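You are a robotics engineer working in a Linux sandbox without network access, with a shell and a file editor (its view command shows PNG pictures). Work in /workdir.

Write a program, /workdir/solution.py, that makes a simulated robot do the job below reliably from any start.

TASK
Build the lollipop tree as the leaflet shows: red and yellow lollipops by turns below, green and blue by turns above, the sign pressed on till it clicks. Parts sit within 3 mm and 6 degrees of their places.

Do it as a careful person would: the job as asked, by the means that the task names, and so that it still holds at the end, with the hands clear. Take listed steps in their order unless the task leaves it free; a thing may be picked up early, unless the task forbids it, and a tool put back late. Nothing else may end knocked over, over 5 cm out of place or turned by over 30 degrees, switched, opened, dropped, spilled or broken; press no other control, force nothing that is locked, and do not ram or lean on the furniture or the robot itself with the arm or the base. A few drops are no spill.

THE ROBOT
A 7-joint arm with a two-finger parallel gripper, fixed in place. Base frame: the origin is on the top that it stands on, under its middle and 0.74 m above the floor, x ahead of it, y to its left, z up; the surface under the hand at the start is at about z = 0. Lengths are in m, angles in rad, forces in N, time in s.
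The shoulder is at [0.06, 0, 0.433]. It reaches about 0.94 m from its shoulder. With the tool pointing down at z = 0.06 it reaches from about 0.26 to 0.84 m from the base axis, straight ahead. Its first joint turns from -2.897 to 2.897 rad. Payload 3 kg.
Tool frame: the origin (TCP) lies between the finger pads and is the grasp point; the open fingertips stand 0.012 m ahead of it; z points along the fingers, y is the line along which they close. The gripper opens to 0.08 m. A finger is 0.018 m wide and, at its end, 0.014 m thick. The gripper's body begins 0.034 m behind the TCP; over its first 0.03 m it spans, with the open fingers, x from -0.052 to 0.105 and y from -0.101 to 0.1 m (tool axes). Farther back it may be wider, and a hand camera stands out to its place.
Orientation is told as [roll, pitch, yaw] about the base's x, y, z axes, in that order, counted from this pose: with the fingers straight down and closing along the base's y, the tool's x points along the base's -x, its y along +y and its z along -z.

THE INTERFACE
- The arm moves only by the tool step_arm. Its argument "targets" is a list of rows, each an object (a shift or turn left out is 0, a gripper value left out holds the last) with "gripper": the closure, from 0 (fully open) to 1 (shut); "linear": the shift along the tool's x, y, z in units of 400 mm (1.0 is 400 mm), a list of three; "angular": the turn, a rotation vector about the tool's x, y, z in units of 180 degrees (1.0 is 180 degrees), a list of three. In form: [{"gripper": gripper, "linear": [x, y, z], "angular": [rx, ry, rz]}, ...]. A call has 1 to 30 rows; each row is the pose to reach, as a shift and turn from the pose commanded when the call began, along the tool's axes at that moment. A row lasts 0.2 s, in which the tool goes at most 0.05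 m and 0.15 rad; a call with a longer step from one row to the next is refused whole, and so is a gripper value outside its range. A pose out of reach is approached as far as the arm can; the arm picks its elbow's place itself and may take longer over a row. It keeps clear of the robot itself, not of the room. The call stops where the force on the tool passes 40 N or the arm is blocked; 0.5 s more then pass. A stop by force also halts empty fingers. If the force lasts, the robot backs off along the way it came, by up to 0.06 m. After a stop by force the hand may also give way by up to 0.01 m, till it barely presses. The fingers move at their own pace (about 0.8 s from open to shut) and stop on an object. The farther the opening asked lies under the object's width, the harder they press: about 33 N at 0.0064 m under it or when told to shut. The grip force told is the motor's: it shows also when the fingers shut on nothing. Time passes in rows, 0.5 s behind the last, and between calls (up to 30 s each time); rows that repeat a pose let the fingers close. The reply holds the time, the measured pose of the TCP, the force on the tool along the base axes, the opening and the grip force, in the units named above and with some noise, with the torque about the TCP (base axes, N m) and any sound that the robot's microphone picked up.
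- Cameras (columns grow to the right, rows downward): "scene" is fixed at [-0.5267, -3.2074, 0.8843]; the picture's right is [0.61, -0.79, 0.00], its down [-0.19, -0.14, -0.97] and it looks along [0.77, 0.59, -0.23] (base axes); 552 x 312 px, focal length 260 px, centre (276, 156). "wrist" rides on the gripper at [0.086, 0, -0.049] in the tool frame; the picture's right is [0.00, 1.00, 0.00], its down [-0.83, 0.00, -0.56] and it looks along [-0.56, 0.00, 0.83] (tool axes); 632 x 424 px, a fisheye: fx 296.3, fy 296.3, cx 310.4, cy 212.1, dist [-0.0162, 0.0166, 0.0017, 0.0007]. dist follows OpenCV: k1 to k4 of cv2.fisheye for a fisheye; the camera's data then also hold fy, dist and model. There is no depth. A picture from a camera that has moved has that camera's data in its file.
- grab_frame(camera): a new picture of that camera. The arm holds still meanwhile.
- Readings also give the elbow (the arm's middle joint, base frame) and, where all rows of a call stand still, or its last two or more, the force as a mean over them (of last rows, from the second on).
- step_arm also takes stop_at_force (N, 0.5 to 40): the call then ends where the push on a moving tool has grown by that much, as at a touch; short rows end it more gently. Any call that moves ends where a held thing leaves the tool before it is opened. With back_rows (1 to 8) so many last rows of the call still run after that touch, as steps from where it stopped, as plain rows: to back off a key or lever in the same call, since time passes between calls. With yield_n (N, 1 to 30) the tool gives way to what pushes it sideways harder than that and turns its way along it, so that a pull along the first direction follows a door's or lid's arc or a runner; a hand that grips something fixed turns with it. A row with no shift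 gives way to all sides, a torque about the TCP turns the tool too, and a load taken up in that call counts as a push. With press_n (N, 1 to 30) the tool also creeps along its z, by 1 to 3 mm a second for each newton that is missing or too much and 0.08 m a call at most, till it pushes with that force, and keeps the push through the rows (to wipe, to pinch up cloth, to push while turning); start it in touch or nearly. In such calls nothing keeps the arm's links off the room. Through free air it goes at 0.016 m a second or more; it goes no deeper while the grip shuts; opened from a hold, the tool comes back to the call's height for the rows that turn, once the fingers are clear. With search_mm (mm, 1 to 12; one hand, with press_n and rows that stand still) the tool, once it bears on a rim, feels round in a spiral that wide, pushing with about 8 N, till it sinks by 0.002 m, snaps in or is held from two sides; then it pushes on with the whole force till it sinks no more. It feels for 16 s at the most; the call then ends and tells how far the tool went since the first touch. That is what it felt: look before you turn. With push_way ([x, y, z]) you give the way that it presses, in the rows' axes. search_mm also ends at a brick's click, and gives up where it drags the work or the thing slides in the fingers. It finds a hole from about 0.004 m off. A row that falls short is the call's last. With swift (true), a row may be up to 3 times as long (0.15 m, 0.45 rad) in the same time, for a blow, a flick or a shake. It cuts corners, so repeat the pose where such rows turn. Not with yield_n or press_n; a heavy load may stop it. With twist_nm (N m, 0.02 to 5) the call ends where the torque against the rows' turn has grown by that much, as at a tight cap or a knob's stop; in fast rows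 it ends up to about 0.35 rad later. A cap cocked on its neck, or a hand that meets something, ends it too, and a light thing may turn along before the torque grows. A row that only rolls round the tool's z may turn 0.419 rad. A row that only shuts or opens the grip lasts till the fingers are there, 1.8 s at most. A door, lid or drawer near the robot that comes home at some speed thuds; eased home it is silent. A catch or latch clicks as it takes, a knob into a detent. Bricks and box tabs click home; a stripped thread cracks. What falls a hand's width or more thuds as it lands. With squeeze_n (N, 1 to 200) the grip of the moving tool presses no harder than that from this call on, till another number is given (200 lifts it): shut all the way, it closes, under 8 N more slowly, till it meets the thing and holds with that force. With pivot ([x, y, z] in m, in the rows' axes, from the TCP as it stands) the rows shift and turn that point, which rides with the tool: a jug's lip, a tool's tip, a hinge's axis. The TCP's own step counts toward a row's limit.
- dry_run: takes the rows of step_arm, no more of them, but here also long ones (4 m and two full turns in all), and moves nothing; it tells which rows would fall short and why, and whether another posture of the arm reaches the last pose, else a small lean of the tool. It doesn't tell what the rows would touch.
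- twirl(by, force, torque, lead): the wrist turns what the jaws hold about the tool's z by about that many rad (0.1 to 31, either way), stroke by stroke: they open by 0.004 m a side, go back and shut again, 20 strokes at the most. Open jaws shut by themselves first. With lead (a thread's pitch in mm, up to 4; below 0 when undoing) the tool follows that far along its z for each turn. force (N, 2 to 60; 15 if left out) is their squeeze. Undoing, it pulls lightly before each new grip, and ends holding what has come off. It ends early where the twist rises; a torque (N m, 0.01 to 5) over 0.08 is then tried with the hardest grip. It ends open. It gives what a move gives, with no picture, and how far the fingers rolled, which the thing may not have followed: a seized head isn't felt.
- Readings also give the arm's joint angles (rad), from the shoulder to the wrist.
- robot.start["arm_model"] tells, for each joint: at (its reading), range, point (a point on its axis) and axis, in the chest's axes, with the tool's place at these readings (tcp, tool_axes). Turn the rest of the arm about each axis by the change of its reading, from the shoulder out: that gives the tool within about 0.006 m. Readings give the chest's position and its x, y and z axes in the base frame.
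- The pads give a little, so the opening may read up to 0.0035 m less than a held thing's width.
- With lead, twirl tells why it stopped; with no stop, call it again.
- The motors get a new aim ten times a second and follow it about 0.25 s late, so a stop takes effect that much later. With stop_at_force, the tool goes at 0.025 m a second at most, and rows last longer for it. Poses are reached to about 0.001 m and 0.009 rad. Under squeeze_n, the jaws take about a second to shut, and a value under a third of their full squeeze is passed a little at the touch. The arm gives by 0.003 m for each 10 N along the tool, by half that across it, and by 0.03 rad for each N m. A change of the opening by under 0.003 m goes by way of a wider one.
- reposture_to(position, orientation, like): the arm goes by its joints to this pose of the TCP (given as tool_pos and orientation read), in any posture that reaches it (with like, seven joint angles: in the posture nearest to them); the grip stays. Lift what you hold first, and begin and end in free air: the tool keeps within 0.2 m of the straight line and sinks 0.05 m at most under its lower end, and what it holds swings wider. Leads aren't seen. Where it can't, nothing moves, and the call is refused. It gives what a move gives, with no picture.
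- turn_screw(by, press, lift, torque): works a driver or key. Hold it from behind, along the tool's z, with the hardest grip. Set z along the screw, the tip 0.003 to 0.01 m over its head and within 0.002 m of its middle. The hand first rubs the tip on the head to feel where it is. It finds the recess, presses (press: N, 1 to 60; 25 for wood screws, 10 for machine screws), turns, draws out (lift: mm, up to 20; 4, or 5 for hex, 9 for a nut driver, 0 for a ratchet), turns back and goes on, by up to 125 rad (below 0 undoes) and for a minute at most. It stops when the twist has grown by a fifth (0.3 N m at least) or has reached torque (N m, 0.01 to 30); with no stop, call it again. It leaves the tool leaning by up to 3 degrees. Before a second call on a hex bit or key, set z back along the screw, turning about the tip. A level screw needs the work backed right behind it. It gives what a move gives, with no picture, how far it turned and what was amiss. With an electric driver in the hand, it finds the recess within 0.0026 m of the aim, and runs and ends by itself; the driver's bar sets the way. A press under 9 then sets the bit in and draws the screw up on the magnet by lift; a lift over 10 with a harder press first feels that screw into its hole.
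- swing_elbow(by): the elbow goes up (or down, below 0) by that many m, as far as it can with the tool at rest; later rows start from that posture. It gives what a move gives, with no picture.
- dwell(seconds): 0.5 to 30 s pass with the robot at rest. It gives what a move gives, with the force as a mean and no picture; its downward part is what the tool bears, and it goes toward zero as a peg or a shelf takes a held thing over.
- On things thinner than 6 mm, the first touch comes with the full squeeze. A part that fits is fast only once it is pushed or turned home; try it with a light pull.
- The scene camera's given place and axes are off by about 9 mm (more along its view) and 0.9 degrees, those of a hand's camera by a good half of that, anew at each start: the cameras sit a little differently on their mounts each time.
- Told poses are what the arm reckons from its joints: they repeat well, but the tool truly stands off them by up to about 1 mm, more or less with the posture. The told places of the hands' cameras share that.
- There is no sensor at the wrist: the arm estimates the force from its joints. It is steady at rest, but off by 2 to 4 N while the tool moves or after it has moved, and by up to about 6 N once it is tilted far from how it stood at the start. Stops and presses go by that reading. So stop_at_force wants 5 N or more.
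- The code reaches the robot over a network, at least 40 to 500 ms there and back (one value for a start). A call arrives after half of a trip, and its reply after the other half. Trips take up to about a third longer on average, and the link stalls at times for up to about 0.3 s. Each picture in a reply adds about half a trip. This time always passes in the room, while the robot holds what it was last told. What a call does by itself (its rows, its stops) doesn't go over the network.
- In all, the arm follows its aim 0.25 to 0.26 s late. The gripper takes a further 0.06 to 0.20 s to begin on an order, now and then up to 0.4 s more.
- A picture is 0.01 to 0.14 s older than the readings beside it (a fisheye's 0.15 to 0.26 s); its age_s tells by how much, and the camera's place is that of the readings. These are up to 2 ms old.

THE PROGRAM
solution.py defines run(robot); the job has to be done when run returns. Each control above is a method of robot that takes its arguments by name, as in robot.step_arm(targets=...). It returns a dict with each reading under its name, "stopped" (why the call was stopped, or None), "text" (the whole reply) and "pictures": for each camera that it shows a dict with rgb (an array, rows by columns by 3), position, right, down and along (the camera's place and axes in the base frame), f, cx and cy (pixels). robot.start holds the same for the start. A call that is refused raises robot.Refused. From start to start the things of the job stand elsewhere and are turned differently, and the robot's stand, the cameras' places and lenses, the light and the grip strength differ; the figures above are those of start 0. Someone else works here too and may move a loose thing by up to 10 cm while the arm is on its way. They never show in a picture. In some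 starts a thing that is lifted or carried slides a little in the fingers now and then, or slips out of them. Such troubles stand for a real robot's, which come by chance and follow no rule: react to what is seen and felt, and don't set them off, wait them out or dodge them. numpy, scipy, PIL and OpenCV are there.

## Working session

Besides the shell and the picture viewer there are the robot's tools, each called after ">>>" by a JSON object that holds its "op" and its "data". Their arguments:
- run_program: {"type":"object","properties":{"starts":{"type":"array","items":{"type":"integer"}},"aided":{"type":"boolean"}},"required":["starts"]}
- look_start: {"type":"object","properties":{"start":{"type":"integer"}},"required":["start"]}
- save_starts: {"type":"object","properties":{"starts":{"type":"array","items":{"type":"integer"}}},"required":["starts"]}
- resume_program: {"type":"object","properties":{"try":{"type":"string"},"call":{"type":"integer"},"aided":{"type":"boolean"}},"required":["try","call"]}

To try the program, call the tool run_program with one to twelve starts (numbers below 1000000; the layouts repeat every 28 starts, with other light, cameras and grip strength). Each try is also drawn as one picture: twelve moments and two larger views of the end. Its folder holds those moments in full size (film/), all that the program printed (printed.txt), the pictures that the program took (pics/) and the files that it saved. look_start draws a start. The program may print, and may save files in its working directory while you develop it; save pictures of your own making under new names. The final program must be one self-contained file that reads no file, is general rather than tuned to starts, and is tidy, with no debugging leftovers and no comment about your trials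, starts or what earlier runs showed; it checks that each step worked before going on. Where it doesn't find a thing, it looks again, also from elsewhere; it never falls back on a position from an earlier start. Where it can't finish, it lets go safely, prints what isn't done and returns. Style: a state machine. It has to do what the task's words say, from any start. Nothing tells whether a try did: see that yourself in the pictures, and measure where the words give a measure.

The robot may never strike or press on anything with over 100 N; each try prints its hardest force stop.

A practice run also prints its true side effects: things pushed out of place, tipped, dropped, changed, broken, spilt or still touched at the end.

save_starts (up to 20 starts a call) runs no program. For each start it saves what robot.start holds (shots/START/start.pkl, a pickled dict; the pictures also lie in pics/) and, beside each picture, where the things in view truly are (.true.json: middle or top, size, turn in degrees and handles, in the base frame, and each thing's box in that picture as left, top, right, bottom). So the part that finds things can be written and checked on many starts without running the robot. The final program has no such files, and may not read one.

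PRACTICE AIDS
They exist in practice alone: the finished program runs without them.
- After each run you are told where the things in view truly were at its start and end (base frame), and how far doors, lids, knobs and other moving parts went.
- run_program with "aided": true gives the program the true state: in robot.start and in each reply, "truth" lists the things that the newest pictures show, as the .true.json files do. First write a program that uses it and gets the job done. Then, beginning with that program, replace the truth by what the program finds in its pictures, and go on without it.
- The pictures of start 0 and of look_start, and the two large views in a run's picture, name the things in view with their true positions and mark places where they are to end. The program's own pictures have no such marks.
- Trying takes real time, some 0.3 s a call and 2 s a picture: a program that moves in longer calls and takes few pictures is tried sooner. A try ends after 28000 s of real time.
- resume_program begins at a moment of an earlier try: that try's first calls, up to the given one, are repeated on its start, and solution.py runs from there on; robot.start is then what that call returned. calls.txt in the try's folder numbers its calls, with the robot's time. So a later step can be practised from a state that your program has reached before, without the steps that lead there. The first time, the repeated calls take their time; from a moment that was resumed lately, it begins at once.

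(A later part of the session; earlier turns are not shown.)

>>> {"op": "resume_program", "data": {"try": "026_start9", "call": 827, "aided": true}}

```text
start 9: the program ran to its end; ended at 2994 s after 710 calls; force stops 1, the hardest at 40 N; side effects: none; picture: runs/027_start9/film.png
truly, at the start (base frame, m): tree foot middle [0.474, 0.133, 0.093], turned -9.0 degrees; large lollipop middle [0.22, 0.242, 0.055], turned -38.0 degrees; large lollipop middle [0.756, 0.211, 0.055], turned 12.0 degrees; large lollipop middle [0.289, 0.252, 0.055], turned 42.0 degrees; large lollipop middle [0.737, 0.277, 0.055], turned 92.0 degrees; large lollipop middle [0.822, 0.232, 0.055], turned 132.0 degrees; large lollipop middle [0.296, 0.183, 0.055], turned 162.0 degrees; large lollipop middle [0.714, 0.233, 0.055], turned -148.0 degrees; large lollipop middle [0.251, 0.281, 0.055], turned -118.0 degrees; large tier middle [0.286, 0.052, 0.017], turned 4.0 degrees; large lollipop middle [0.798, 0.188, 0.055], turned -28.0 degrees; large lollipop middle [0.258, 0.213, 0.055], turned 2.0 degrees; large lollipop middle [0.326, 0.222, 0.055], turned 42.0 degrees; large lollipop middle [0.779, 0.254, 0.055], turned 92.0 degrees; small tier middle [0.665, -0.003, 0.017], turned 23.0 degrees; spacer tube middle [0.819, 0.032, 0.034], turned -16.0 degrees
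truly, at the end (base frame, m): tree foot middle [0.474, 0.133, 0.093], turned -9.0 degrees; large lollipop middle [0.514, 0.233, 0.01], turned -144.0 degrees; large lollipop middle [0.4, 0.141, 0.094], turned 116.0 degrees; large lollipop middle [0.391, 0.222, 0.01], turned -102.0 degrees; large lollipop middle [0.549, 0.125, 0.094], turned 50.0 degrees; large lollipop middle [0.427, 0.191, 0.094], turned 150.0 degrees; large lollipop middle [0.483, 0.208, 0.094], turned 33.0 degrees; large lollipop middle [0.416, 0.085, 0.094], turned -23.0 degrees; large lollipop middle [0.466, 0.058, 0.094], turned -109.0 degrees; large tier middle [0.475, 0.133, 0.057], turned -6.0 degrees; large lollipop middle [0.798, 0.187, 0.055], turned -28.0 degrees; large lollipop middle [0.258, 0.213, 0.055], turned 2.0 degrees; large lollipop middle [0.373, 0.122, 0.01], turned 162.0 degrees; large lollipop middle [0.78, 0.254, 0.055], turned 92.0 degrees; small tier middle [0.474, 0.133, 0.135], turned 39.0 degrees; swirl sign middle [0.474, 0.133, 0.208], turned 128.0 degrees
What is needed next is not to be seen or not to be reached.
What is needed next is not to be seen or not to be reached.
Not on the tree: 2 x red lollipop, 2 x green lollipop, 2 x blue lollipop
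calls 1544 clock 2993.9 real 1726
```

```bash
cd /workdir; grep -v "fit@\|travel \[\|has_moved\|along_streak" runs/027_start9/log.txt | cut -c1-330 | grep -v "^\[.*\(search\|release\|check\|carry\|align\|plant\|approach\)" | head -90
```

```text
[834] t=0 survey yellow lollipop
[861] t=1558 take_stock yellow lollipop
   loose [('blue l', [781.0, 254.2, 89.0]), ('blue l', [259.0, 211.1, 89.0]), ('red lo!', [721.7, 156.6, 16.0]), ('yellow!', [568.8, 332.9, 16.0]), ('red lo!', [495.4, 260.6, 16.0]), ('green ', [800.2, 187.3, 89.0]), ('red lo!', [364.8, 241.5, 16.0]), ('red lo!', [261.7, 322.9, 16.0]), ('green ', [328.4, 221.0, 89.0])] foot [475
[861] t=1558 choose yellow lollipop
   route red lollipop [721.7, 156.6, 16.0] aside ( 4.54 (1.3 0.7)) 0.52 [ 0.25  0.8  -0.02  1.65 -0.05  0.7  -0.77] 3.8s
[870] t=1603 grasp red lollipop
[873] t=1608 lay_down red lollipop
   laid [636.0, 12.0, 16.0][0.98 0.06 0.16] 0.04 10.9s
[878] t=1622 survey red lollipop
[914] t=1664 take_stock red lollipop
   loose [('blue l', [259.2, 211.2, 89.0]), ('blue l', [781.6, 254.5, 89.0]), ('green ', [799.8, 187.4, 89.0]), ('yellow!', [568.9, 333.1, 16.0]), ('red lo!', [637.4, 12.0, 16.0]), ('red lo!', [495.4, 260.7, 16.0]), ('red lo!', [365.3, 241.2, 16.0]), ('red lo!', [262.0, 323.1, 16.0]), ('green ', [328.5, 221.7, 89.0])] foot [475.
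[914] t=1664 choose red lollipop
   route yellow lollipop [568.9, 333.1, 16.0] aside ( 5.76 (0.7 -0.9)) 0.41 [ 0.38  0.69  0.12  1.81  0.43  0.87 -1.  ] 3.2s
[923] t=1709 grasp yellow lollipop
[926] t=1714 lay_down yellow lollipop
   call 931 step_arm stopped: stopped in row 4: the force on the tool changed by as much a heard: None [1.8, 3.6, 0.7]
   laid [348.0, -36.0, 16.0][ 0.69 -0.71  0.16] 0.85 13.9s
[933] t=1730 survey yellow lollipop
[960] t=1761 take_stock yellow lollipop
   loose [('blue l', [781.4, 254.3, 89.0]), ('blue l', [258.8, 211.1, 89.0]), ('green ', [800.0, 187.3, 89.0]), ('yellow!', [301.9, -28.0, 16.0]), ('red lo!', [637.4, 11.5, 16.0]), ('red lo!', [495.3, 260.5, 16.0]), ('red lo!', [364.9, 241.0, 16.0]), ('red lo!', [261.6, 323.1, 16.0]), ('green ', [328.2, 221.6, 89.0])] foot [475.
[960] t=1761 choose yellow lollipop
   route yellow lollipop [301.9, -28.0, 16.0] (large tier 0.0) ( 4.71 (0.6 0.0)) 0.8 [-0.25  0.34  0.03  2.57  0.2   1.03  0.07] 0.9s
[969] t=1805 grasp yellow lollipop
[972] t=1811 gauge yellow lollipop
   gauged [0.1, -1.2, 0.1]
   route yellow lollipop [302.6, -27.6, 16.0] (large tier 0.0) 4.71 0.0 [ 0.13  0.91  0.03  1.35  0.17  1.81 -2.95] 7.7s
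   call 983 step_arm stopped: stopped in row 17: the force on the tool changed by as much  heard: None [5.8, 3.8, 3.3]
   push -0.6
   twist -1.1
[987] t=1831 choose yellow lollipop
   route red lollipop [637.4, 11.5, 16.0] (large tier 5.0) ( 4.71 (0.7 0.0)) 0.68 [ 0.03  0.95 -0.    1.35 -0.02  1.55 -0.03] 4.6s
[998] t=1853 grasp red lollipop
[1001] t=1858 gauge red lollipop
   gauged [0.8, -0.9, -0.7]
   route red lollipop [637.3, 12.3, 16.0] (large tier 5.0) 5.24 1.11 [-0.2   0.1   0.02  2.86  1.75  0.97 -3.11] 7.2s
   call 1016 step_arm stopped: stopped in row 17: the force on the tool changed by as much  heard: None [0.3, 5.1, 2.9]
   push -1.2
   twist -1.6
[1020] t=1882 choose red lollipop
   route red lollipop [261.6, 323.1, 16.0] aside ( 4.89 (1.55 0.0)) 4.37 [ 0.94  0.29 -0.02  2.64 -1.85  0.03 -3.39] 7.5s
[1032] t=1911 grasp red lollipop
[1035] t=1915 lay_down red lollipop
   REFUSED reposture_to it found no way there; nothing moved
   REFUSED reposture_to it found no way there; nothing moved
   REFUSED reposture_to it found no way there; nothing moved
   REFUSED reposture_to it found no way there; nothing moved
   REFUSED reposture_to it found no way there; nothing moved
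   REFUSED reposture_to it found no way there; nothing moved
   REFUSED reposture_to it found no way there; nothing moved
   laid [708.0, -12.0, 16.0][ 0.17 -0.97  0.16] 0.32 20.2s
[1057] t=1946 survey red lollipop
[1094] t=1990 take_stock red lollipop
   loose [('blue l', [259.0, 211.2, 89.0]), ('blue l', [781.1, 254.4, 89.0]), ('red lo!', [495.4, 260.8, 16.0]), ('red lo!', [706.3, -12.7, 16.0]), ('green ', [799.4, 187.4, 89.0]), ('red lo!', [364.6, 241.8, 16.0]), ('green ', [328.3, 221.4, 89.0])] foot [475.3, 133.9, 0.0] err [-1.8, 1.7, -7.3, -11.2, -1.6, 1.8] stack [0, -5, 
[1094] t=1990 choose red lollipop
   route red lollipop [706.3, -12.7, 16.0] (large tier 3.0) ( 4.71 (0.6 0.0)) 0.87 [-0.35  0.91  0.18  1.53  0.67  1.14  0.8 ] 6.7s
[1103] t=2033 grasp red lollipop
[1106] t=2038 gauge red lollipop
   gauged [0.0, 0.3, 0.2]
   route red lollipop [706.0, -12.7, 16.0] (large tier 3.0) 4.01 0.87 [ 0.87  0.37 -0.04  2.33 -0.73  1.18 -3.25] 8.3s
   call 1121 step_arm stopped: stopped in row 20: the force on the tool changed by as much  heard: None [-2.0, -1.9, -1.5]
   push -0.3
   twist -0.5
[1125] t=2064 choose red lollipop
   route green lollipop [328.3, 221.4, 89.0] aside ( 1.75 (-0.7 0.0)) 0.16 [ 0.94  0.14 -0.03  2.56 -0.59  1.03 -0.38] 5.4s
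[1136] t=2087 grasp green lollipop
[1139] t=2093 lay_down green lollipop
   call 1141 step_arm stopped: stopped in row 6: the force on the tool changed by as much a heard: None [-0.9, -2.6, -1.8]
   laid ( 1.75 (-0.7 0.0)) 0.0 9.8s
[1143] t=2104 survey green lollipop
[1179] t=2144 take_stock green lollipop
   loose [('blue l', [781.5, 254.0, 89.0]), ('blue l', [258.9, 212.2, 89.0]), ('green ', [799.7, 186.9, 89.0]), ('red lo!', [495.6, 260.9, 16.0]), ('red lo!', [364.8, 241.9, 16.0]), ('green ', [328.2, 223.8, 89.0])] foot [475.4, 133.2, 0.0] err [-1.8, 1.7, -7.3, -11.2, -1.6, 1.8] stack [0, -6, 0, -51, 128] filled 6 leaflet 1 spo
[1179] t=2144 choose green lollipop
   route green lollipop [328.2, 223.8, 89.0] aside ( 1.75 (-0.7 0.0)) 0.16 [ 0.94  0.15 -0.03  2.56 -0.58  1.04 -0.38] 5.2s
[1188] t=2188 grasp green lollipop
[1191] t=2194 lay_down green lollipop
   call 1193 step_arm stopped: stopped in row 6: the force on the tool changed by as much a heard: None [0.2, -2.1, -2.0]
   laid ( 1.75 (-0.7 0.0)) 0.0 7.9s
[1195] t=2205 survey green lollipop
[1231] t=2245 take_stock green lollipop
   loose [('blue l', [781.5, 254.4, 89.0]), ('blue l', [259.0, 212.3, 89.0]), ('green ', [799.8, 187.3, 89.0]), ('red lo!', [495.4, 260.9, 16.0]), ('red lo!', [364.8, 242.2, 16.0]), ('green ', [328.3, 224.2, 89.0])] foot [475.3, 133.2, 0.0] err [-1.8, 1.7, -7.3, -11.2, -1.6, 1.8] stack [0, -6, 0, -51, 128] filled 6 leaflet 1 spo
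[1231] t=2245 choose green lollipop
   route green lollipop [328.3, 224.2, 89.0] aside ( 1.75 (-0.7 0.0)) 0.16 [ 0.94  0.15 -0.03  2.55 -0.58  1.04 -0.38] 5.5s
[1240] t=2290 grasp green lollipop
[1243] t=2295 lay_down green lollipop
   call 1245 step_arm stopped: stopped in row 6: the force on the tool changed by as much a heard: None [-0.8, -1.9, -2.0]
   laid ( 1.75 (-0.7 0.0)) 0.0 8.4s
[1247] t=2307 survey green lollipop
[1283] t=2346 take_stock green lollipop
   loose [('blue l', [781.4, 254.5, 89.0]), ('blue l', [259.1, 212.4, 89.0]), ('green ', [800.1, 187.4, 89.0]), ('red lo!', [495.4, 260.8, 16.0]), ('red lo!', [364.8, 242.2, 16.0]), ('green ', [329.5, 222.7, 89.0])] foot [475.3, 133.1, 0.0] err [-1.8, 1.7, -7.3, -11.2, -1.6, 1.8] stack [0, -6, 0, -51, 128] filled 6 leaflet 1 spo
[1283] t=2346 choose green lollipop
```

View /workdir/runs/027_start9/film.png

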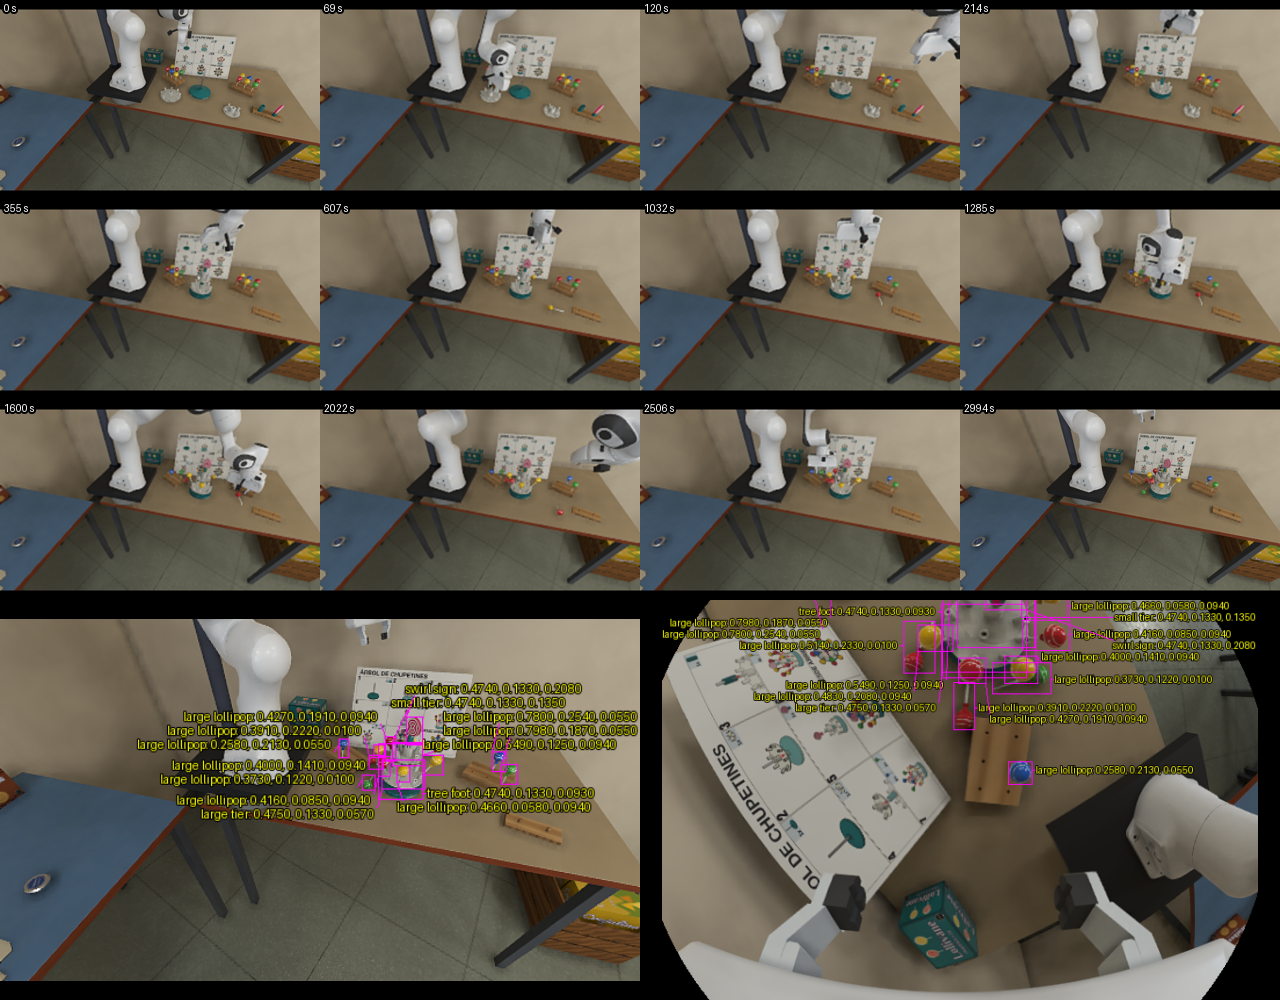

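```bash
cd /workdir; cat t_slips.py; ls runs | grep -v "^00\|^01[0-7]" | tr '\n' ' '; for r in 019 020 021 022 023 024 025 026; do python3 t_slips.py $r 2>&1 | cut -c1-220; done
```

```text
from rec import *
for d in sorted(glob.glob('runs/0[0-9][0-9]_start*')):
    if d<'runs/'+sys.argv[1] or not glob.glob(d+'/rec.pkl'): continue
    R=Run(d[5:]); t0=None; out=[]; k=0; held=0
    for n,(name,kw,r) in enumerate(R.calls):
        if not isinstance(r,dict) or 'finger_gap' not in r: continue
        grip=name=='step_arm' and 'gripper' in kw['targets'][0]
        if grip and kw['targets'][0]['gripper']==1 and r['finger_gap']>.004: t0,g,p0,k=r['clock'],r['finger_gap'],np.array(r['tool_pos']),k+1; prev=r; continue
        if t0 is None: continue
        if grip: held+=r['clock']-t0; t0=None; continue
        if abs(r['finger_gap']-g)>.0009:
            out.append(f"   hold{k} call {n} {name[:4]} t+{prev['clock']-t0:.1f}..{r['clock']-t0:.1f} gap {g*1000:.1f}->{r['finger_gap']*1000:.1f} rise {prev['tool_pos'][2]-p0[2]:.3f}..{r['tool_pos'][2]-p0[2]:.3f} moved {norm((np.array(r['tool_pos'])-p0)[:2]):.2f} {r.get('heard')} {(r['stopped'] or '')[:22]}"); g=r['finger_gap']
            if g<.004: held+=r['clock']-t0; t0=None
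        prev=r
    print(d,'holds',k,f'{held:.0f}s','grip',max(c[2].get('grip_force',0) for c in R.calls if isinstance(c[2],dict)),*out,sep='\n' if 0 else ' ') if not out else print(d,'holds',k,f'{held:.0f}s\n'+'\n'.join(out))
018_start0 018_start1 018_start15 018_start6 019_start3 019_start6 020_start3 020_start6 021_start19 021_start3 021_start4 021_start6 022_start19 023_start19 024_start30 024_start32 024_start33 024_start35 025_start31 025_start38 025_start42 025_start55 026_start14 026_start20 026_start27 026_start3 026_start5 026_start9 027_start9 runs/019_start3 holds 2 54s grip 29.6
runs/019_start6 holds 2 44s grip 26.4
runs/020_start3 holds 9 574s
   hold6 call 271 repo t+111.3..113.6 gap 30.8->29.7 rise 0.489..0.236 moved 0.41 None 
   hold6 call 298 repo t+157.4..159.1 gap 29.7->0.0 rise 0.235..0.146 moved 0.41 thud the held thing left th
   hold7 call 343 repo t+6.8..9.8 gap 31.1->0.0 rise 0.148..0.175 moved 0.42 None the held thing left th
   hold9 call 524 repo t+106.1..111.1 gap 30.8->29.7 rise 0.369..0.369 moved 0.24 None 
runs/020_start6 holds 16 1766s grip 26.9
runs/021_start19 holds 16 867s grip 36.0
runs/021_start3 holds 11 638s grip 29.8
runs/021_start4 holds 3 84s grip 44.7
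runs/021_start6 holds 16 425s grip 26.7
runs/024_start30 holds 10 955s grip 38.8
runs/024_start32 holds 7 290s
   hold4 call 197 repo t+3.4..6.4 gap 7.6->0.0 rise 0.112..0.217 moved 0.42 thud, thud the held thing left th
runs/024_start33 holds 18 440s
   hold6 call 190 repo t+9.3..10.8 gap 31.0->30.0 rise 0.235..0.102 moved 0.41 None 
   hold12 call 407 step t+0.0..2.2 gap 30.1->0.0 rise 0.000..0.034 moved 0.00 None stopped in row 4: the 
   hold17 call 588 step t+2.0..3.4 gap 30.1->0.0 rise 0.035..0.120 moved 0.01 None 
runs/024_start35 holds 5 358s
   hold4 call 304 repo t+273.0..276.6 gap 7.5->0.0 rise 0.115..0.115 moved 0.20 thud the held thing left th
   hold5 call 352 step t+2.1..3.6 gap 17.9->0.0 rise 0.035..0.124 moved 0.00 None 
runs/025_start31 holds 1 23s grip 26.5
runs/025_start38 holds 16 406s grip 30.9
runs/025_start42 holds 1 27s grip 38.4
runs/025_start55 holds 12 414s
   hold10 call 499 repo t+40.1..42.8 gap 30.7->0.0 rise 0.178..0.179 moved 0.38 thud, thud the held thing left th
runs/026_start14 holds 20 374s
   hold1 call 46 step t+2.0..3.3 gap 25.5->0.0 rise 0.036..0.126 moved 0.00 thud 
   hold15 call 580 step t+4.5..6.0 gap 30.8->43.0 rise 0.113..0.103 moved 0.03 thud 
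   hold16 call 706 step t+9.9..11.6 gap 30.4->42.3 rise 0.129..0.123 moved 0.36 thud, thud 
runs/026_start20 holds 17 272s
   hold1 call 47 repo t+3.4..6.3 gap 25.7->0.0 rise 0.125..0.216 moved 0.16 thud the held thing left th
   hold6 call 199 step t+7.7..9.1 gap 30.6->42.7 rise 0.458..0.493 moved 0.16 thud, thud 
   hold14 call 677 step t+6.4..7.9 gap 31.5->43.3 rise 0.246..0.301 moved 0.00 thud 
   hold16 call 782 step t+23.3..25.3 gap 29.9->0.0 rise -0.033..-0.043 moved 0.58 None stopped in row 7: the 
runs/026_start27 holds 9 665s
   hold2 call 78 step t+6.0..7.9 gap 20.6->32.5 rise 0.147..0.166 moved 0.11 thud 
   hold9 call 769 repo t+3.6..7.5 gap 25.5->0.0 rise 0.125..0.194 moved 0.12 thud the held thing left th
runs/026_start3 holds 25 754s
   hold3 call 102 repo t+5.3..7.6 gap 25.5->0.0 rise 0.181..0.227 moved 0.20 thud the held thing left th
   hold9 call 340 step t+7.0..8.9 gap 30.1->42.0 rise 0.193..0.199 moved 0.18 thud, thud 
   hold13 call 657 repo t+80.7..83.9 gap 30.8->29.7 rise 0.377..0.377 moved 0.35 None 
   hold17 call 937 step t+0.0..2.1 gap 30.4->0.0 rise 0.000..0.034 moved 0.00 None 
runs/026_start5 holds 9 177s
   hold8 call 332 step t+0.0..2.1 gap 30.1->27.5 rise 0.000..0.035 moved 0.00 None 
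runs/026_start9 holds 18 268s
   hold7 call 275 step t+9.9..11.7 gap 30.9->42.9 rise 0.105..0.104 moved 0.08 thud 
   hold14 call 650 step t+12.3..14.0 gap 31.1->43.0 rise 0.144..0.141 moved 0.21 thud 
   hold17 call 732 step t+0.0..1.0 gap 22.7->0.0 rise 0.000..0.023 moved 0.00 None stopped in row 2: the 
runs/027_start9 holds 29 452s
   hold7 call 275 step t+9.9..11.7 gap 30.9->42.9 rise 0.105..0.104 moved 0.08 thud 
   hold14 call 650 step t+12.3..14.0 gap 31.1->43.0 rise 0.144..0.141 moved 0.21 thud 
   hold17 call 732 step t+0.0..1.0 gap 22.7->0.0 rise 0.000..0.023 moved 0.00 None stopped in row 2: the 
   hold20 call 925 step t+0.0..1.9 gap 29.0->27.1 rise 0.000..0.033 moved 0.00 None 
   hold20 call 931 step t+15.1..16.6 gap 27.1->0.0 rise 0.012..0.008 moved 0.43 None stopped in row 4: the 
runs/020_start3 holds 9 574s
   hold6 call 271 repo t+111.3..113.6 gap 30.8->29.7 rise 0.489..0.236 moved 0.41 None 
   hold6 call 298 repo t+157.4..159.1 gap 29.7->0.0 rise 0.235..0.146 moved 0.41 thud the held thing left th
   hold7 call 343 repo t+6.8..9.8 gap 31.1->0.0 rise 0.148..0.175 moved 0.42 None the held thing left th
   hold9 call 524 repo t+106.1..111.1 gap 30.8->29.7 rise 0.369..0.369 moved 0.24 None 
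runs/020_start6 holds 16 1766s grip 26.9
runs/021_start19 holds 16 867s grip 36.0
runs/021_start3 holds 11 638s grip 29.8
runs/021_start4 holds 3 84s grip 44.7
runs/021_start6 holds 16 425s grip 26.7
runs/024_start30 holds 10 955s grip 38.8
runs/024_start32 holds 7 290s
   hold4 call 197 repo t+3.4..6.4 gap 7.6->0.0 rise 0.112..0.217 moved 0.42 thud, thud the held thing left th
runs/024_start33 holds 18 440s
   hold6 call 190 repo t+9.3..10.8 gap 31.0->30.0 rise 0.235..0.102 moved 0.41 None 
   hold12 call 407 step t+0.0..2.2 gap 30.1->0.0 rise 0.000..0.034 moved 0.00 None stopped in row 4: the 
   hold17 call 588 step t+2.0..3.4 gap 30.1->0.0 rise 0.035..0.120 moved 0.01 None 
runs/024_start35 holds 5 358s
   hold4 call 304 repo t+273.0..276.6 gap 7.5->0.0 rise 0.115..0.115 moved 0.20 thud the held thing left th
   hold5 call 352 step t+2.1..3.6 gap 17.9->0.0 rise 0.035..0.124 moved 0.00 None 
runs/025_start31 holds 1 23s grip 26.5
runs/025_start38 holds 16 406s grip 30.9
runs/025_start42 holds 1 27s grip 38.4
runs/025_start55 holds 12 414s
   hold10 call 499 repo t+40.1..42.8 gap 30.7->0.0 rise 0.178..0.179 moved 0.38 thud, thud the held thing left th
runs/026_start14 holds 20 374s
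   hold1 call 46 step t+2.0..3.3 gap 25.5->0.0 rise 0.036..0.126 moved 0.00 thud 
   hold15 call 580 step t+4.5..6.0 gap 30.8->43.0 rise 0.113..0.103 moved 0.03 thud 
   hold16 call 706 step t+9.9..11.6 gap 30.4->42.3 rise 0.129..0.123 moved 0.36 thud, thud 
runs/026_start20 holds 17 272s
   hold1 call 47 repo t+3.4..6.3 gap 25.7->0.0 rise 0.125..0.216 moved 0.16 thud the held thing left th
   hold6 call 199 step t+7.7..9.1 gap 30.6->42.7 rise 0.458..0.493 moved 0.16 thud, thud 
   hold14 call 677 step t+6.4..7.9 gap 31.5->43.3 rise 0.246..0.301 moved 0.00 thud 
   hold16 call 782 step t+23.3..25.3 gap 29.9->0.0 rise -0.033..-0.043 moved 0.58 None stopped in row 7: the 
runs/026_start27 holds 9 665s
   hold2 call 78 step t+6.0..7.9 gap 20.6->32.5 rise 0.147..0.166 moved 0.11 thud 
   hold9 call 769 repo t+3.6..7.5 gap 25.5->0.0 rise 0.125..0.194 moved 0.12 thud the held thing left th
runs/026_start3 holds 25 754s
   hold3 call 102 repo t+5.3..7.6 gap 25.5->0.0 rise 0.181..0.227 moved 0.20 thud the held thing left th
   hold9 call 340 step t+7.0..8.9 gap 30.1->42.0 rise 0.193..0.199 moved 0.18 thud, thud 
   hold13 call 657 repo t+80.7..83.9 gap 30.8->29.7 rise 0.377..0.377 moved 0.35 None 
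   hold17 call 937 step t+0.0..2.1 gap 30.4->0.0 rise 0.000..0.034 moved 0.00 None 
runs/026_start5 holds 9 177s
   hold8 call 332 step t+0.0..2.1 gap 30.1->27.5 rise 0.000..0.035 moved 0.00 None 
runs/026_start9 holds 18 268s
   hold7 call 275 step t+9.9..11.7 gap 30.9->42.9 rise 0.105..0.104 moved 0.08 thud 
   hold14 call 650 step t+12.3..14.0 gap 31.1->43.0 rise 0.144..0.141 moved 0.21 thud 
   hold17 call 732 step t+0.0..1.0 gap 22.7->0.0 rise 0.000..0.023 moved 0.00 None stopped in row 2: the 
runs/027_start9 holds 29 452s
   hold7 call 275 step t+9.9..11.7 gap 30.9->42.9 rise 0.105..0.104 moved 0.08 thud 
   hold14 call 650 step t+12.3..14.0 gap 31.1->43.0 rise 0.144..0.141 moved 0.21 thud 
   hold17 call 732 step t+0.0..1.0 gap 22.7->0.0 rise 0.000..0.023 moved 0.00 None stopped in row 2: the 
   hold20 call 925 step t+0.0..1.9 gap 29.0->27.1 rise 0.000..0.033 moved 0.00 None 
   hold20 call 931 step t+15.1..16.6 gap 27.1->0.0 rise 0.012..0.008 moved 0.43 None stopped in row 4: the 
runs/021_start19 holds 16 867s grip 36.0
runs/021_start3 holds 11 638s grip 29.8
runs/021_start4 holds 3 84s grip 44.7
runs/021_start6 holds 16 425s grip 26.7
runs/024_start30 holds 10 955s grip 38.8
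runs/024_start32 holds 7 290s
   hold4 call 197 repo t+3.4..6.4 gap 7.6->0.0 rise 0.112..0.217 moved 0.42 thud, thud the held thing left th
runs/024_start33 holds 18 440s
   hold6 call 190 repo t+9.3..10.8 gap 31.0->30.0 rise 0.235..0.102 moved 0.41 None 
   hold12 call 407 step t+0.0..2.2 gap 30.1->0.0 rise 0.000..0.034 moved 0.00 None stopped in row 4: the 
   hold17 call 588 step t+2.0..3.4 gap 30.1->0.0 rise 0.035..0.120 moved 0.01 None 
runs/024_start35 holds 5 358s
   hold4 call 304 repo t+273.0..276.6 gap 7.5->0.0 rise 0.115..0.115 moved 0.20 thud the held thing left th
   hold5 call 352 step t+2.1..3.6 gap 17.9->0.0 rise 0.035..0.124 moved 0.00 None 
runs/025_start31 holds 1 23s grip 26.5
runs/025_start38 holds 16 406s grip 30.9
runs/025_start42 holds 1 27s grip 38.4
runs/025_start55 holds 12 414s
   hold10 call 499 repo t+40.1..42.8 gap 30.7->0.0 rise 0.178..0.179 moved 0.38 thud, thud the held thing left th
runs/026_start14 holds 20 374s
   hold1 call 46 step t+2.0..3.3 gap 25.5->0.0 rise 0.036..0.126 moved 0.00 thud 
   hold15 call 580 step t+4.5..6.0 gap 30.8->43.0 rise 0.113..0.103 moved 0.03 thud 
   hold16 call 706 step t+9.9..11.6 gap 30.4->42.3 rise 0.129..0.123 moved 0.36 thud, thud 
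runs/026_start20 holds 17 272s
   hold1 call 47 repo t+3.4..6.3 gap 25.7->0.0 rise 0.125..0.216 moved 0.16 thud the held thing left th
   hold6 call 199 step t+7.7..9.1 gap 30.6->42.7 rise 0.458..0.493 moved 0.16 thud, thud 
   hold14 call 677 step t+6.4..7.9 gap 31.5->43.3 rise 0.246..0.301 moved 0.00 thud 
   hold16 call 782 step t+23.3..25.3 gap 29.9->0.0 rise -0.033..-0.043 moved 0.58 None stopped in row 7: the 
runs/026_start27 holds 9 665s
   hold2 call 78 step t+6.0..7.9 gap 20.6->32.5 rise 0.147..0.166 moved 0.11 thud 
   hold9 call 769 repo t+3.6..7.5 gap 25.5->0.0 rise 0.125..0.194 moved 0.12 thud the held thing left th
runs/026_start3 holds 25 754s
   hold3 call 102 repo t+5.3..7.6 gap 25.5->0.0 rise 0.181..0.227 moved 0.20 thud the held thing left th
   hold9 call 340 step t+7.0..8.9 gap 30.1->42.0 rise 0.193..0.199 moved 0.18 thud, thud 
   hold13 call 657 repo t+80.7..83.9 gap 30.8->29.7 rise 0.377..0.377 moved 0.35 None 
   hold17 call 937 step t+0.0..2.1 gap 30.4->0.0 rise 0.000..0.034 moved 0.00 None 
runs/026_start5 holds 9 177s
   hold8 call 332 step t+0.0..2.1 gap 30.1->27.5 rise 0.000..0.035 moved 0.00 None 
runs/026_start9 holds 18 268s
   hold7 call 275 step t+9.9..11.7 gap 30.9->42.9 rise 0.105..0.104 moved 0.08 thud 
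   hold14 call 650 step t+12.3..14.0 gap 31.1->43.0 rise 0.144..0.141 moved 0.21 thud 
   hold17 call 732 step t+0.0..1.0 gap 22.7->0.0 rise 0.000..0.023 moved 0.00 None stopped in row 2: the 
runs/027_start9 holds 29 452s
   hold7 call 275 step t+9.9..11.7 gap 30.9->42.9 rise 0.105..0.104 moved 0.08 thud 
   hold14 call 650 step t+12.3..14.0 gap 31.1->43.0 rise 0.144..0.141 moved 0.21 thud 
   hold17 call 732 step t+0.0..1.0 gap 22.7->0.0 rise 0.000..0.023 moved 0.00 None stopped in row 2: the 
   hold20 call 925 step t+0.0..1.9 gap 29.0->27.1 rise 0.000..0.033 moved 0.00 None 
   hold20 call 931 step t+15.1..16.6 gap 27.1->0.0 rise 0.012..0.008 moved 0.43 None stopped in row 4: the 
runs/024_start30 holds 10 955s grip 38.8
runs/024_start32 holds 7 290s
   hold4 call 197 repo t+3.4..6.4 gap 7.6->0.0 rise 0.112..0.217 moved 0.42 thud, thud the held thing left th
runs/024_start33 holds 18 440s
   hold6 call 190 repo t+9.3..10.8 gap 31.0->30.0 rise 0.235..0.102 moved 0.41 None 
   hold12 call 407 step t+0.0..2.2 gap 30.1->0.0 rise 0.000..0.034 moved 0.00 None stopped in row 4: the 
   hold17 call 588 step t+2.0..3.4 gap 30.1->0.0 rise 0.035..0.120 moved 0.01 None 
runs/024_start35 holds 5 358s
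   hold4 call 304 repo t+273.0..276.6 gap 7.5->0.0 rise 0.115..0.115 moved 0.20 thud the held thing left th
   hold5 call 352 step t+2.1..3.6 gap 17.9->0.0 rise 0.035..0.124 moved 0.00 None 
runs/025_start31 holds 1 23s grip 26.5
runs/025_start38 holds 16 406s grip 30.9
runs/025_start42 holds 1 27s grip 38.4
runs/025_start55 holds 12 414s
   hold10 call 499 repo t+40.1..42.8 gap 30.7->0.0 rise 0.178..0.179 moved 0.38 thud, thud the held thing left th
runs/026_start14 holds 20 374s
   hold1 call 46 step t+2.0..3.3 gap 25.5->0.0 rise 0.036..0.126 moved 0.00 thud 
   hold15 call 580 step t+4.5..6.0 gap 30.8->43.0 rise 0.113..0.103 moved 0.03 thud 
   hold16 call 706 step t+9.9..11.6 gap 30.4->42.3 rise 0.129..0.123 moved 0.36 thud, thud 
runs/026_start20 holds 17 272s
   hold1 call 47 repo t+3.4..6.3 gap 25.7->0.0 rise 0.125..0.216 moved 0.16 thud the held thing left th
   hold6 call 199 step t+7.7..9.1 gap 30.6->42.7 rise 0.458..0.493 moved 0.16 thud, thud 
   hold14 call 677 step t+6.4..7.9 gap 31.5->43.3 rise 0.246..0.301 moved 0.00 thud 
   hold16 call 782 step t+23.3..25.3 gap 29.9->0.0 rise -0.033..-0.043 moved 0.58 None stopped in row 7: the 
runs/026_start27 holds 9 665s
   hold2 call 78 step t+6.0..7.9 gap 20.6->32.5 rise 0.147..0.166 moved 0.11 thud 
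   hold9 call 769 repo t+3.6..7.5 gap 25.5->0.0 rise 0.125..0.194 moved 0.12 thud the held thing left th
runs/026_start3 holds 25 754s
   hold3 call 102 repo t+5.3..7.6 gap 25.5->0.0 rise 0.181..0.227 moved 0.20 thud the held thing left th
   hold9 call 340 step t+7.0..8.9 gap 30.1->42.0 rise 0.193..0.199 moved 0.18 thud, thud 
   hold13 call 657 repo t+80.7..83.9 gap 30.8->29.7 rise 0.377..0.377 moved 0.35 None 
   hold17 call 937 step t+0.0..2.1 gap 30.4->0.0 rise 0.000..0.034 moved 0.00 None 
runs/026_start5 holds 9 177s
   hold8 call 332 step t+0.0..2.1 gap 30.1->27.5 rise 0.000..0.035 moved 0.00 None 
runs/026_start9 holds 18 268s
   hold7 call 275 step t+9.9..11.7 gap 30.9->42.9 rise 0.105..0.104 moved 0.08 thud 
   hold14 call 650 step t+12.3..14.0 gap 31.1->43.0 rise 0.144..0.141 moved 0.21 thud 
   hold17 call 732 step t+0.0..1.0 gap 22.7->0.0 rise 0.000..0.023 moved 0.00 None stopped in row 2: the 
runs/027_start9 holds 29 452s
   hold7 call 275 step t+9.9..11.7 gap 30.9->42.9 rise 0.105..0.104 moved 0.08 thud 
   hold14 call 650 step t+12.3..14.0 gap 31.1->43.0 rise 0.144..0.141 moved 0.21 thud 
   hold17 call 732 step t+0.0..1.0 gap 22.7->0.0 rise 0.000..0.023 moved 0.00 None stopped in row 2: the 
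   hold20 call 925 step t+0.0..1.9 gap 29.0->27.1 rise 0.000..0.033 moved 0.00 None 
   hold20 call 931 step t+15.1..16.6 gap 27.1->0.0 rise 0.012..0.008 moved 0.43 None stopped in row 4: the 
runs/024_start30 holds 10 955s grip 38.8
runs/024_start32 holds 7 290s
   hold4 call 197 repo t+3.4..6.4 gap 7.6->0.0 rise 0.112..0.217 moved 0.42 thud, thud the held thing left th
runs/024_start33 holds 18 440s
   hold6 call 190 repo t+9.3..10.8 gap 31.0->30.0 rise 0.235..0.102 moved 0.41 None 
   hold12 call 407 step t+0.0..2.2 gap 30.1->0.0 rise 0.000..0.034 moved 0.00 None stopped in row 4: the 
   hold17 call 588 step t+2.0..3.4 gap 30.1->0.0 rise 0.035..0.120 moved 0.01 None 
runs/024_start35 holds 5 358s
   hold4 call 304 repo t+273.0..276.6 gap 7.5->0.0 rise 0.115..0.115 moved 0.20 thud the held thing left th
   hold5 call 352 step t+2.1..3.6 gap 17.9->0.0 rise 0.035..0.124 moved 0.00 None 
runs/025_start31 holds 1 23s grip 26.5
runs/025_start38 holds 16 406s grip 30.9
runs/025_start42 holds 1 27s grip 38.4
runs/025_start55 holds 12 414s
   hold10 call 499 repo t+40.1..42.8 gap 30.7->0.0 rise 0.178..0.179 moved 0.38 thud, thud the held thing left th
runs/026_start14 holds 20 374s
   hold1 call 46 step t+2.0..3.3 gap 25.5->0.0 rise 0.036..0.126 moved 0.00 thud 
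   hold15 call 580 step t+4.5..6.0 gap 30.8->43.0 rise 0.113..0.103 moved 0.03 thud 
   hold16 call 706 step t+9.9..11.6 gap 30.4->42.3 rise 0.129..0.123 moved 0.36 thud, thud 
runs/026_start20 holds 17 272s
   hold1 call 47 repo t+3.4..6.3 gap 25.7->0.0 rise 0.125..0.216 moved 0.16 thud the held thing left th
   hold6 call 199 step t+7.7..9.1 gap 30.6->42.7 rise 0.458..0.493 moved 0.16 thud, thud 
   hold14 call 677 step t+6.4..7.9 gap 31.5->43.3 rise 0.246..0.301 moved 0.00 thud 
   hold16 call 782 step t+23.3..25.3 gap 29.9->0.0 rise -0.033..-0.043 moved 0.58 None stopped in row 7: the 
runs/026_start27 holds 9 665s
   hold2 call 78 step t+6.0..7.9 gap 20.6->32.5 rise 0.147..0.166 moved 0.11 thud 
   hold9 call 769 repo t+3.6..7.5 gap 25.5->0.0 rise 0.125..0.194 moved 0.12 thud the held thing left th
runs/026_start3 holds 25 754s
   hold3 call 102 repo t+5.3..7.6 gap 25.5->0.0 rise 0.181..0.227 moved 0.20 thud the held thing left th
   hold9 call 340 step t+7.0..8.9 gap 30.1->42.0 rise 0.193..0.199 moved 0.18 thud, thud 
   hold13 call 657 repo t+80.7..83.9 gap 30.8->29.7 rise 0.377..0.377 moved 0.35 None 
   hold17 call 937 step t+0.0..2.1 gap 30.4->0.0 rise 0.000..0.034 moved 0.00 None 
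runs/026_start5 holds 9 177s
   hold8 call 332 step t+0.0..2.1 gap 30.1->27.5 rise 0.000..0.035 moved 0.00 None 
runs/026_start9 holds 18 268s
   hold7 call 275 step t+9.9..11.7 gap 30.9->42.9 rise 0.105..0.104 moved 0.08 thud 
   hold14 call 650 step t+12.3..14.0 gap 31.1->43.0 rise 0.144..0.141 moved 0.21 thud 
   hold17 call 732 step t+0.0..1.0 gap 22.7->0.0 rise 0.000..0.023 moved 0.00 None stopped in row 2: the 
runs/027_start9 holds 29 452s
   hold7 call 275 step t+9.9..11.7 gap 30.9->42.9 rise 0.105..0.104 moved 0.08 thud 
   hold14 call 650 step t+12.3..14.0 gap 31.1->43.0 rise 0.144..0.141 moved 0.21 thud 
   hold17 call 732 step t+0.0..1.0 gap 22.7->0.0 rise 0.000..0.023 moved 0.00 None stopped in row 2: the 
   hold20 call 925 step t+0.0..1.9 gap 29.0->27.1 rise 0.000..0.033 moved 0.00 None 
   hold20 call 931 step t+15.1..16.6 gap 27.1->0.0 rise 0.012..0.008 moved 0.43 None stopped in row 4: the 
runs/024_start30 holds 10 955s grip 38.8
runs/024_start32 holds 7 290s
   hold4 call 197 repo t+3.4..6.4 gap 7.6->0.0 rise 0.112..0.217 moved 0.42 thud, thud the held thing left th
runs/024_start33 holds 18 440s
   hold6 call 190 repo t+9.3..10.8 gap 31.0->30.0 rise 0.235..0.102 moved 0.41 None 
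   hold12 call 407 step t+0.0..2.2 gap 30.1->0.0 rise 0.000..0.034 moved 0.00 None stopped in row 4: the 
   hold17 call 588 step t+2.0..3.4 gap 30.1->0.0 rise 0.035..0.120 moved 0.01 None 
runs/024_start35 holds 5 358s
   hold4 call 304 repo t+273.0..276.6 gap 7.5->0.0 rise 0.115..0.115 moved 0.20 thud the held thing left th
   hold5 call 352 step t+2.1..3.6 gap 17.9->0.0 rise 0.035..0.124 moved 0.00 None 
runs/025_start31 holds 1 23s grip 26.5
runs/025_start38 holds 16 406s grip 30.9
runs/025_start42 holds 1 27s grip 38.4
runs/025_start55 holds 12 414s
   hold10 call 499 repo t+40.1..42.8 gap 30.7->0.0 rise 0.178..0.179 moved 0.38 thud, thud the held thing left th
runs/026_start14 holds 20 374s
   hold1 call 46 step t+2.0..3.3 gap 25.5->0.0 rise 0.036..0.126 moved 0.00 thud 
   hold15 call 580 step t+4.5..6.0 gap 30.8->43.0 rise 0.113..0.103 moved 0.03 thud 
   hold16 call 706 step t+9.9..11.6 gap 30.4->42.3 rise 0.129..0.123 moved 0.36 thud, thud 
runs/026_start20 holds 17 272s
   hold1 call 47 repo t+3.4..6.3 gap 25.7->0.0 rise 0.125..0.216 moved 0.16 thud the held thing left th
   hold6 call 199 step t+7.7..9.1 gap 30.6->42.7 rise 0.458..0.493 moved 0.16 thud, thud 
   hold14 call 677 step t+6.4..7.9 gap 31.5->43.3 rise 0.246..0.301 moved 0.00 thud 
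   hold16 call 782 step t+23.3..25.3 gap 29.9->0.0 rise -0.033..-0.043 moved 0.58 None stopped in row 7: the 
runs/026_start27 holds 9 665s
   hold2 call 78 step t+6.0..7.9 gap 20.6->32.5 rise 0.147..0.166 moved 0.11 thud 
   hold9 call 769 repo t+3.6..7.5 gap 25.5->0.0 rise 0.125..0.194 moved 0.12 thud the held thing left th
runs/026_start3 holds 25 754s
   hold3 call 102 repo t+5.3..7.6 gap 25.5->0.0 rise 0.181..0.227 moved 0.20 thud the held thing left th
   hold9 call 340 step t+7.0..8.9 gap 30.1->42.0 rise 0.193..0.199 moved 0.18 thud, thud 
   hold13 call 657 repo t+80.7..83.9 gap 30.8->29.7 rise 0.377..0.377 moved 0.35 None 
   hold17 call 937 step t+0.0..2.1 gap 30.4->0.0 rise 0.000..0.034 moved 0.00 None 
runs/026_start5 holds 9 177s
   hold8 call 332 step t+0.0..2.1 gap 30.1->27.5 rise 0.000..0.035 moved 0.00 None 
runs/026_start9 holds 18 268s
   hold7 call 275 step t+9.9..11.7 gap 30.9->42.9 rise 0.105..0.104 moved 0.08 thud 
   hold14 call 650 step t+12.3..14.0 gap 31.1->43.0 rise 0.144..0.141 moved 0.21 thud 
   hold17 call 732 step t+0.0..1.0 gap 22.7->0.0 rise 0.000..0.023 moved 0.00 None stopped in row 2: the 
runs/027_start9 holds 29 452s
   hold7 call 275 step t+9.9..11.7 gap 30.9->42.9 rise 0.105..0.104 moved 0.08 thud 
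   hold14 call 650 step t+12.3..14.0 gap 31.1->43.0 rise 0.144..0.141 moved 0.21 thud 
   hold17 call 732 step t+0.0..1.0 gap 22.7->0.0 rise 0.000..0.023 moved 0.00 None stopped in row 2: the 
   hold20 call 925 step t+0.0..1.9 gap 29.0->27.1 rise 0.000..0.033 moved 0.00 None 
   hold20 call 931 step t+15.1..16.6 gap 27.1->0.0 rise 0.012..0.008 moved 0.43 None stopped in row 4: the 
runs/025_start31 holds 1 23s grip 26.5
runs/025_start38 holds 16 406s grip 30.9
runs/025_start42 holds 1 27s grip 38.4
runs/025_start55 holds 12 414s
   hold10 call 499 repo t+40.1..42.8 gap 30.7->0.0 rise 0.178..0.179 moved 0.38 thud, thud the held thing left th
runs/026_start14 holds 20 374s
   hold1 call 46 step t+2.0..3.3 gap 25.5->0.0 rise 0.036..0.126 moved 0.00 thud 
   hold15 call 580 step t+4.5..6.0 gap 30.8->43.0 rise 0.113..0.103 moved 0.03 thud 
   hold16 call 706 step t+9.9..11.6 gap 30.4->42.3 rise 0.129..0.123 moved 0.36 thud, thud 
runs/026_start20 holds 17 272s
   hold1 call 47 repo t+3.4..6.3 gap 25.7->0.0 rise 0.125..0.216 moved 0.16 thud the held thing left th
   hold6 call 199 step t+7.7..9.1 gap 30.6->42.7 rise 0.458..0.493 moved 0.16 thud, thud 
   hold14 call 677 step t+6.4..7.9 gap 31.5->43.3 rise 0.246..0.301 moved 0.00 thud 
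   hold16 call 782 step t+23.3..25.3 gap 29.9->0.0 rise -0.033..-0.043 moved 0.58 None stopped in row 7: the 
runs/026_start27 holds 9 665s
   hold2 call 78 step t+6.0..7.9 gap 20.6->32.5 rise 0.147..0.166 moved 0.11 thud 
   hold9 call 769 repo t+3.6..7.5 gap 25.5->0.0 rise 0.125..0.194 moved 0.12 thud the held thing left th
runs/026_start3 holds 25 754s
   hold3 call 102 repo t+5.3..7.6 gap 25.5->0.0 rise 0.181..0.227 moved 0.20 thud the held thing left th
   hold9 call 340 step t+7.0..8.9 gap 30.1->42.0 rise 0.193..0.199 moved 0.18 thud, thud 
   hold13 call 657 repo t+80.7..83.9 gap 30.8->29.7 rise 0.377..0.377 moved 0.35 None 
   hold17 call 937 step t+0.0..2.1 gap 30.4->0.0 rise 0.000..0.034 moved 0.00 None 
runs/026_start5 holds 9 177s
   hold8 call 332 step t+0.0..2.1 gap 30.1->27.5 rise 0.000..0.035 moved 0.00 None 
runs/026_start9 holds 18 268s
   hold7 call 275 step t+9.9..11.7 gap 30.9->42.9 rise 0.105..0.104 moved 0.08 thud 
   hold14 call 650 step t+12.3..14.0 gap 31.1->43.0 rise 0.144..0.141 moved 0.21 thud 
   hold17 call 732 step t+0.0..1.0 gap 22.7->0.0 rise 0.000..0.023 moved 0.00 None stopped in row 2: the 
runs/027_start9 holds 29 452s
   hold7 call 275 step t+9.9..11.7 gap 30.9->42.9 rise 0.105..0.104 moved 0.08 thud 
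   hold14 call 650 step t+12.3..14.0 gap 31.1->43.0 rise 0.144..0.141 moved 0.21 thud 
   hold17 call 732 step t+0.0..1.0 gap 22.7->0.0 rise 0.000..0.023 moved 0.00 None stopped in row 2: the 
   hold20 call 925 step t+0.0..1.9 gap 29.0->27.1 rise 0.000..0.033 moved 0.00 None 
   hold20 call 931 step t+15.1..16.6 gap 27.1->0.0 rise 0.012..0.008 moved 0.43 None stopped in row 4: the 
runs/026_start14 holds 20 374s
   hold1 call 46 step t+2.0..3.3 gap 25.5->0.0 rise 0.036..0.126 moved 0.00 thud 
   hold15 call 580 step t+4.5..6.0 gap 30.8->43.0 rise 0.113..0.103 moved 0.03 thud 
   hold16 call 706 step t+9.9..11.6 gap 30.4->42.3 rise 0.129..0.123 moved 0.36 thud, thud 
runs/026_start20 holds 17 272s
   hold1 call 47 repo t+3.4..6.3 gap 25.7->0.0 rise 0.125..0.216 moved 0.16 thud the held thing left th
   hold6 call 199 step t+7.7..9.1 gap 30.6->42.7 rise 0.458..0.493 moved 0.16 thud, thud 
   hold14 call 677 step t+6.4..7.9 gap 31.5->43.3 rise 0.246..0.301 moved 0.00 thud 
   hold16 call 782 step t+23.3..25.3 gap 29.9->0.0 rise -0.033..-0.043 moved 0.58 None stopped in row 7: the 
runs/026_start27 holds 9 665s
   hold2 call 78 step t+6.0..7.9 gap 20.6->32.5 rise 0.147..0.166 moved 0.11 thud 
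   hold9 call 769 repo t+3.6..7.5 gap 25.5->0.0 rise 0.125..0.194 moved 0.12 thud the held thing left th
runs/026_start3 holds 25 754s
   hold3 call 102 repo t+5.3..7.6 gap 25.5->0.0 rise 0.181..0.227 moved 0.20 thud the held thing left th
   hold9 call 340 step t+7.0..8.9 gap 30.1->42.0 rise 0.193..0.199 moved 0.18 thud, thud 
   hold13 call 657 repo t+80.7..83.9 gap 30.8->29.7 rise 0.377..0.377 moved 0.35 None 
   hold17 call 937 step t+0.0..2.1 gap 30.4->0.0 rise 0.000..0.034 moved 0.00 None 
runs/026_start5 holds 9 177s
   hold8 call 332 step t+0.0..2.1 gap 30.1->27.5 rise 0.000..0.035 moved 0.00 None 
runs/026_start9 holds 18 268s
   hold7 call 275 step t+9.9..11.7 gap 30.9->42.9 rise 0.105..0.104 moved 0.08 thud 
   hold14 call 650 step t+12.3..14.0 gap 31.1->43.0 rise 0.144..0.141 moved 0.21 thud 
   hold17 call 732 step t+0.0..1.0 gap 22.7->0.0 rise 0.000..0.023 moved 0.00 None stopped in row 2: the 
runs/027_start9 holds 29 452s
   hold7 call 275 step t+9.9..11.7 gap 30.9->42.9 rise 0.105..0.104 moved 0.08 thud 
   hold14 call 650 step t+12.3..14.0 gap 31.1->43.0 rise 0.144..0.141 moved 0.21 thud 
   hold17 call 732 step t+0.0..1.0 gap 22.7->0.0 rise 0.000..0.023 moved 0.00 None stopped in row 2: the 
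   hold20 call 925 step t+0.0..1.9 gap 29.0->27.1 rise 0.000..0.033 moved 0.00 None 
   hold20 call 931 step t+15.1..16.6 gap 27.1->0.0 rise 0.012..0.008 moved 0.43 None stopped in row 4: the 
```

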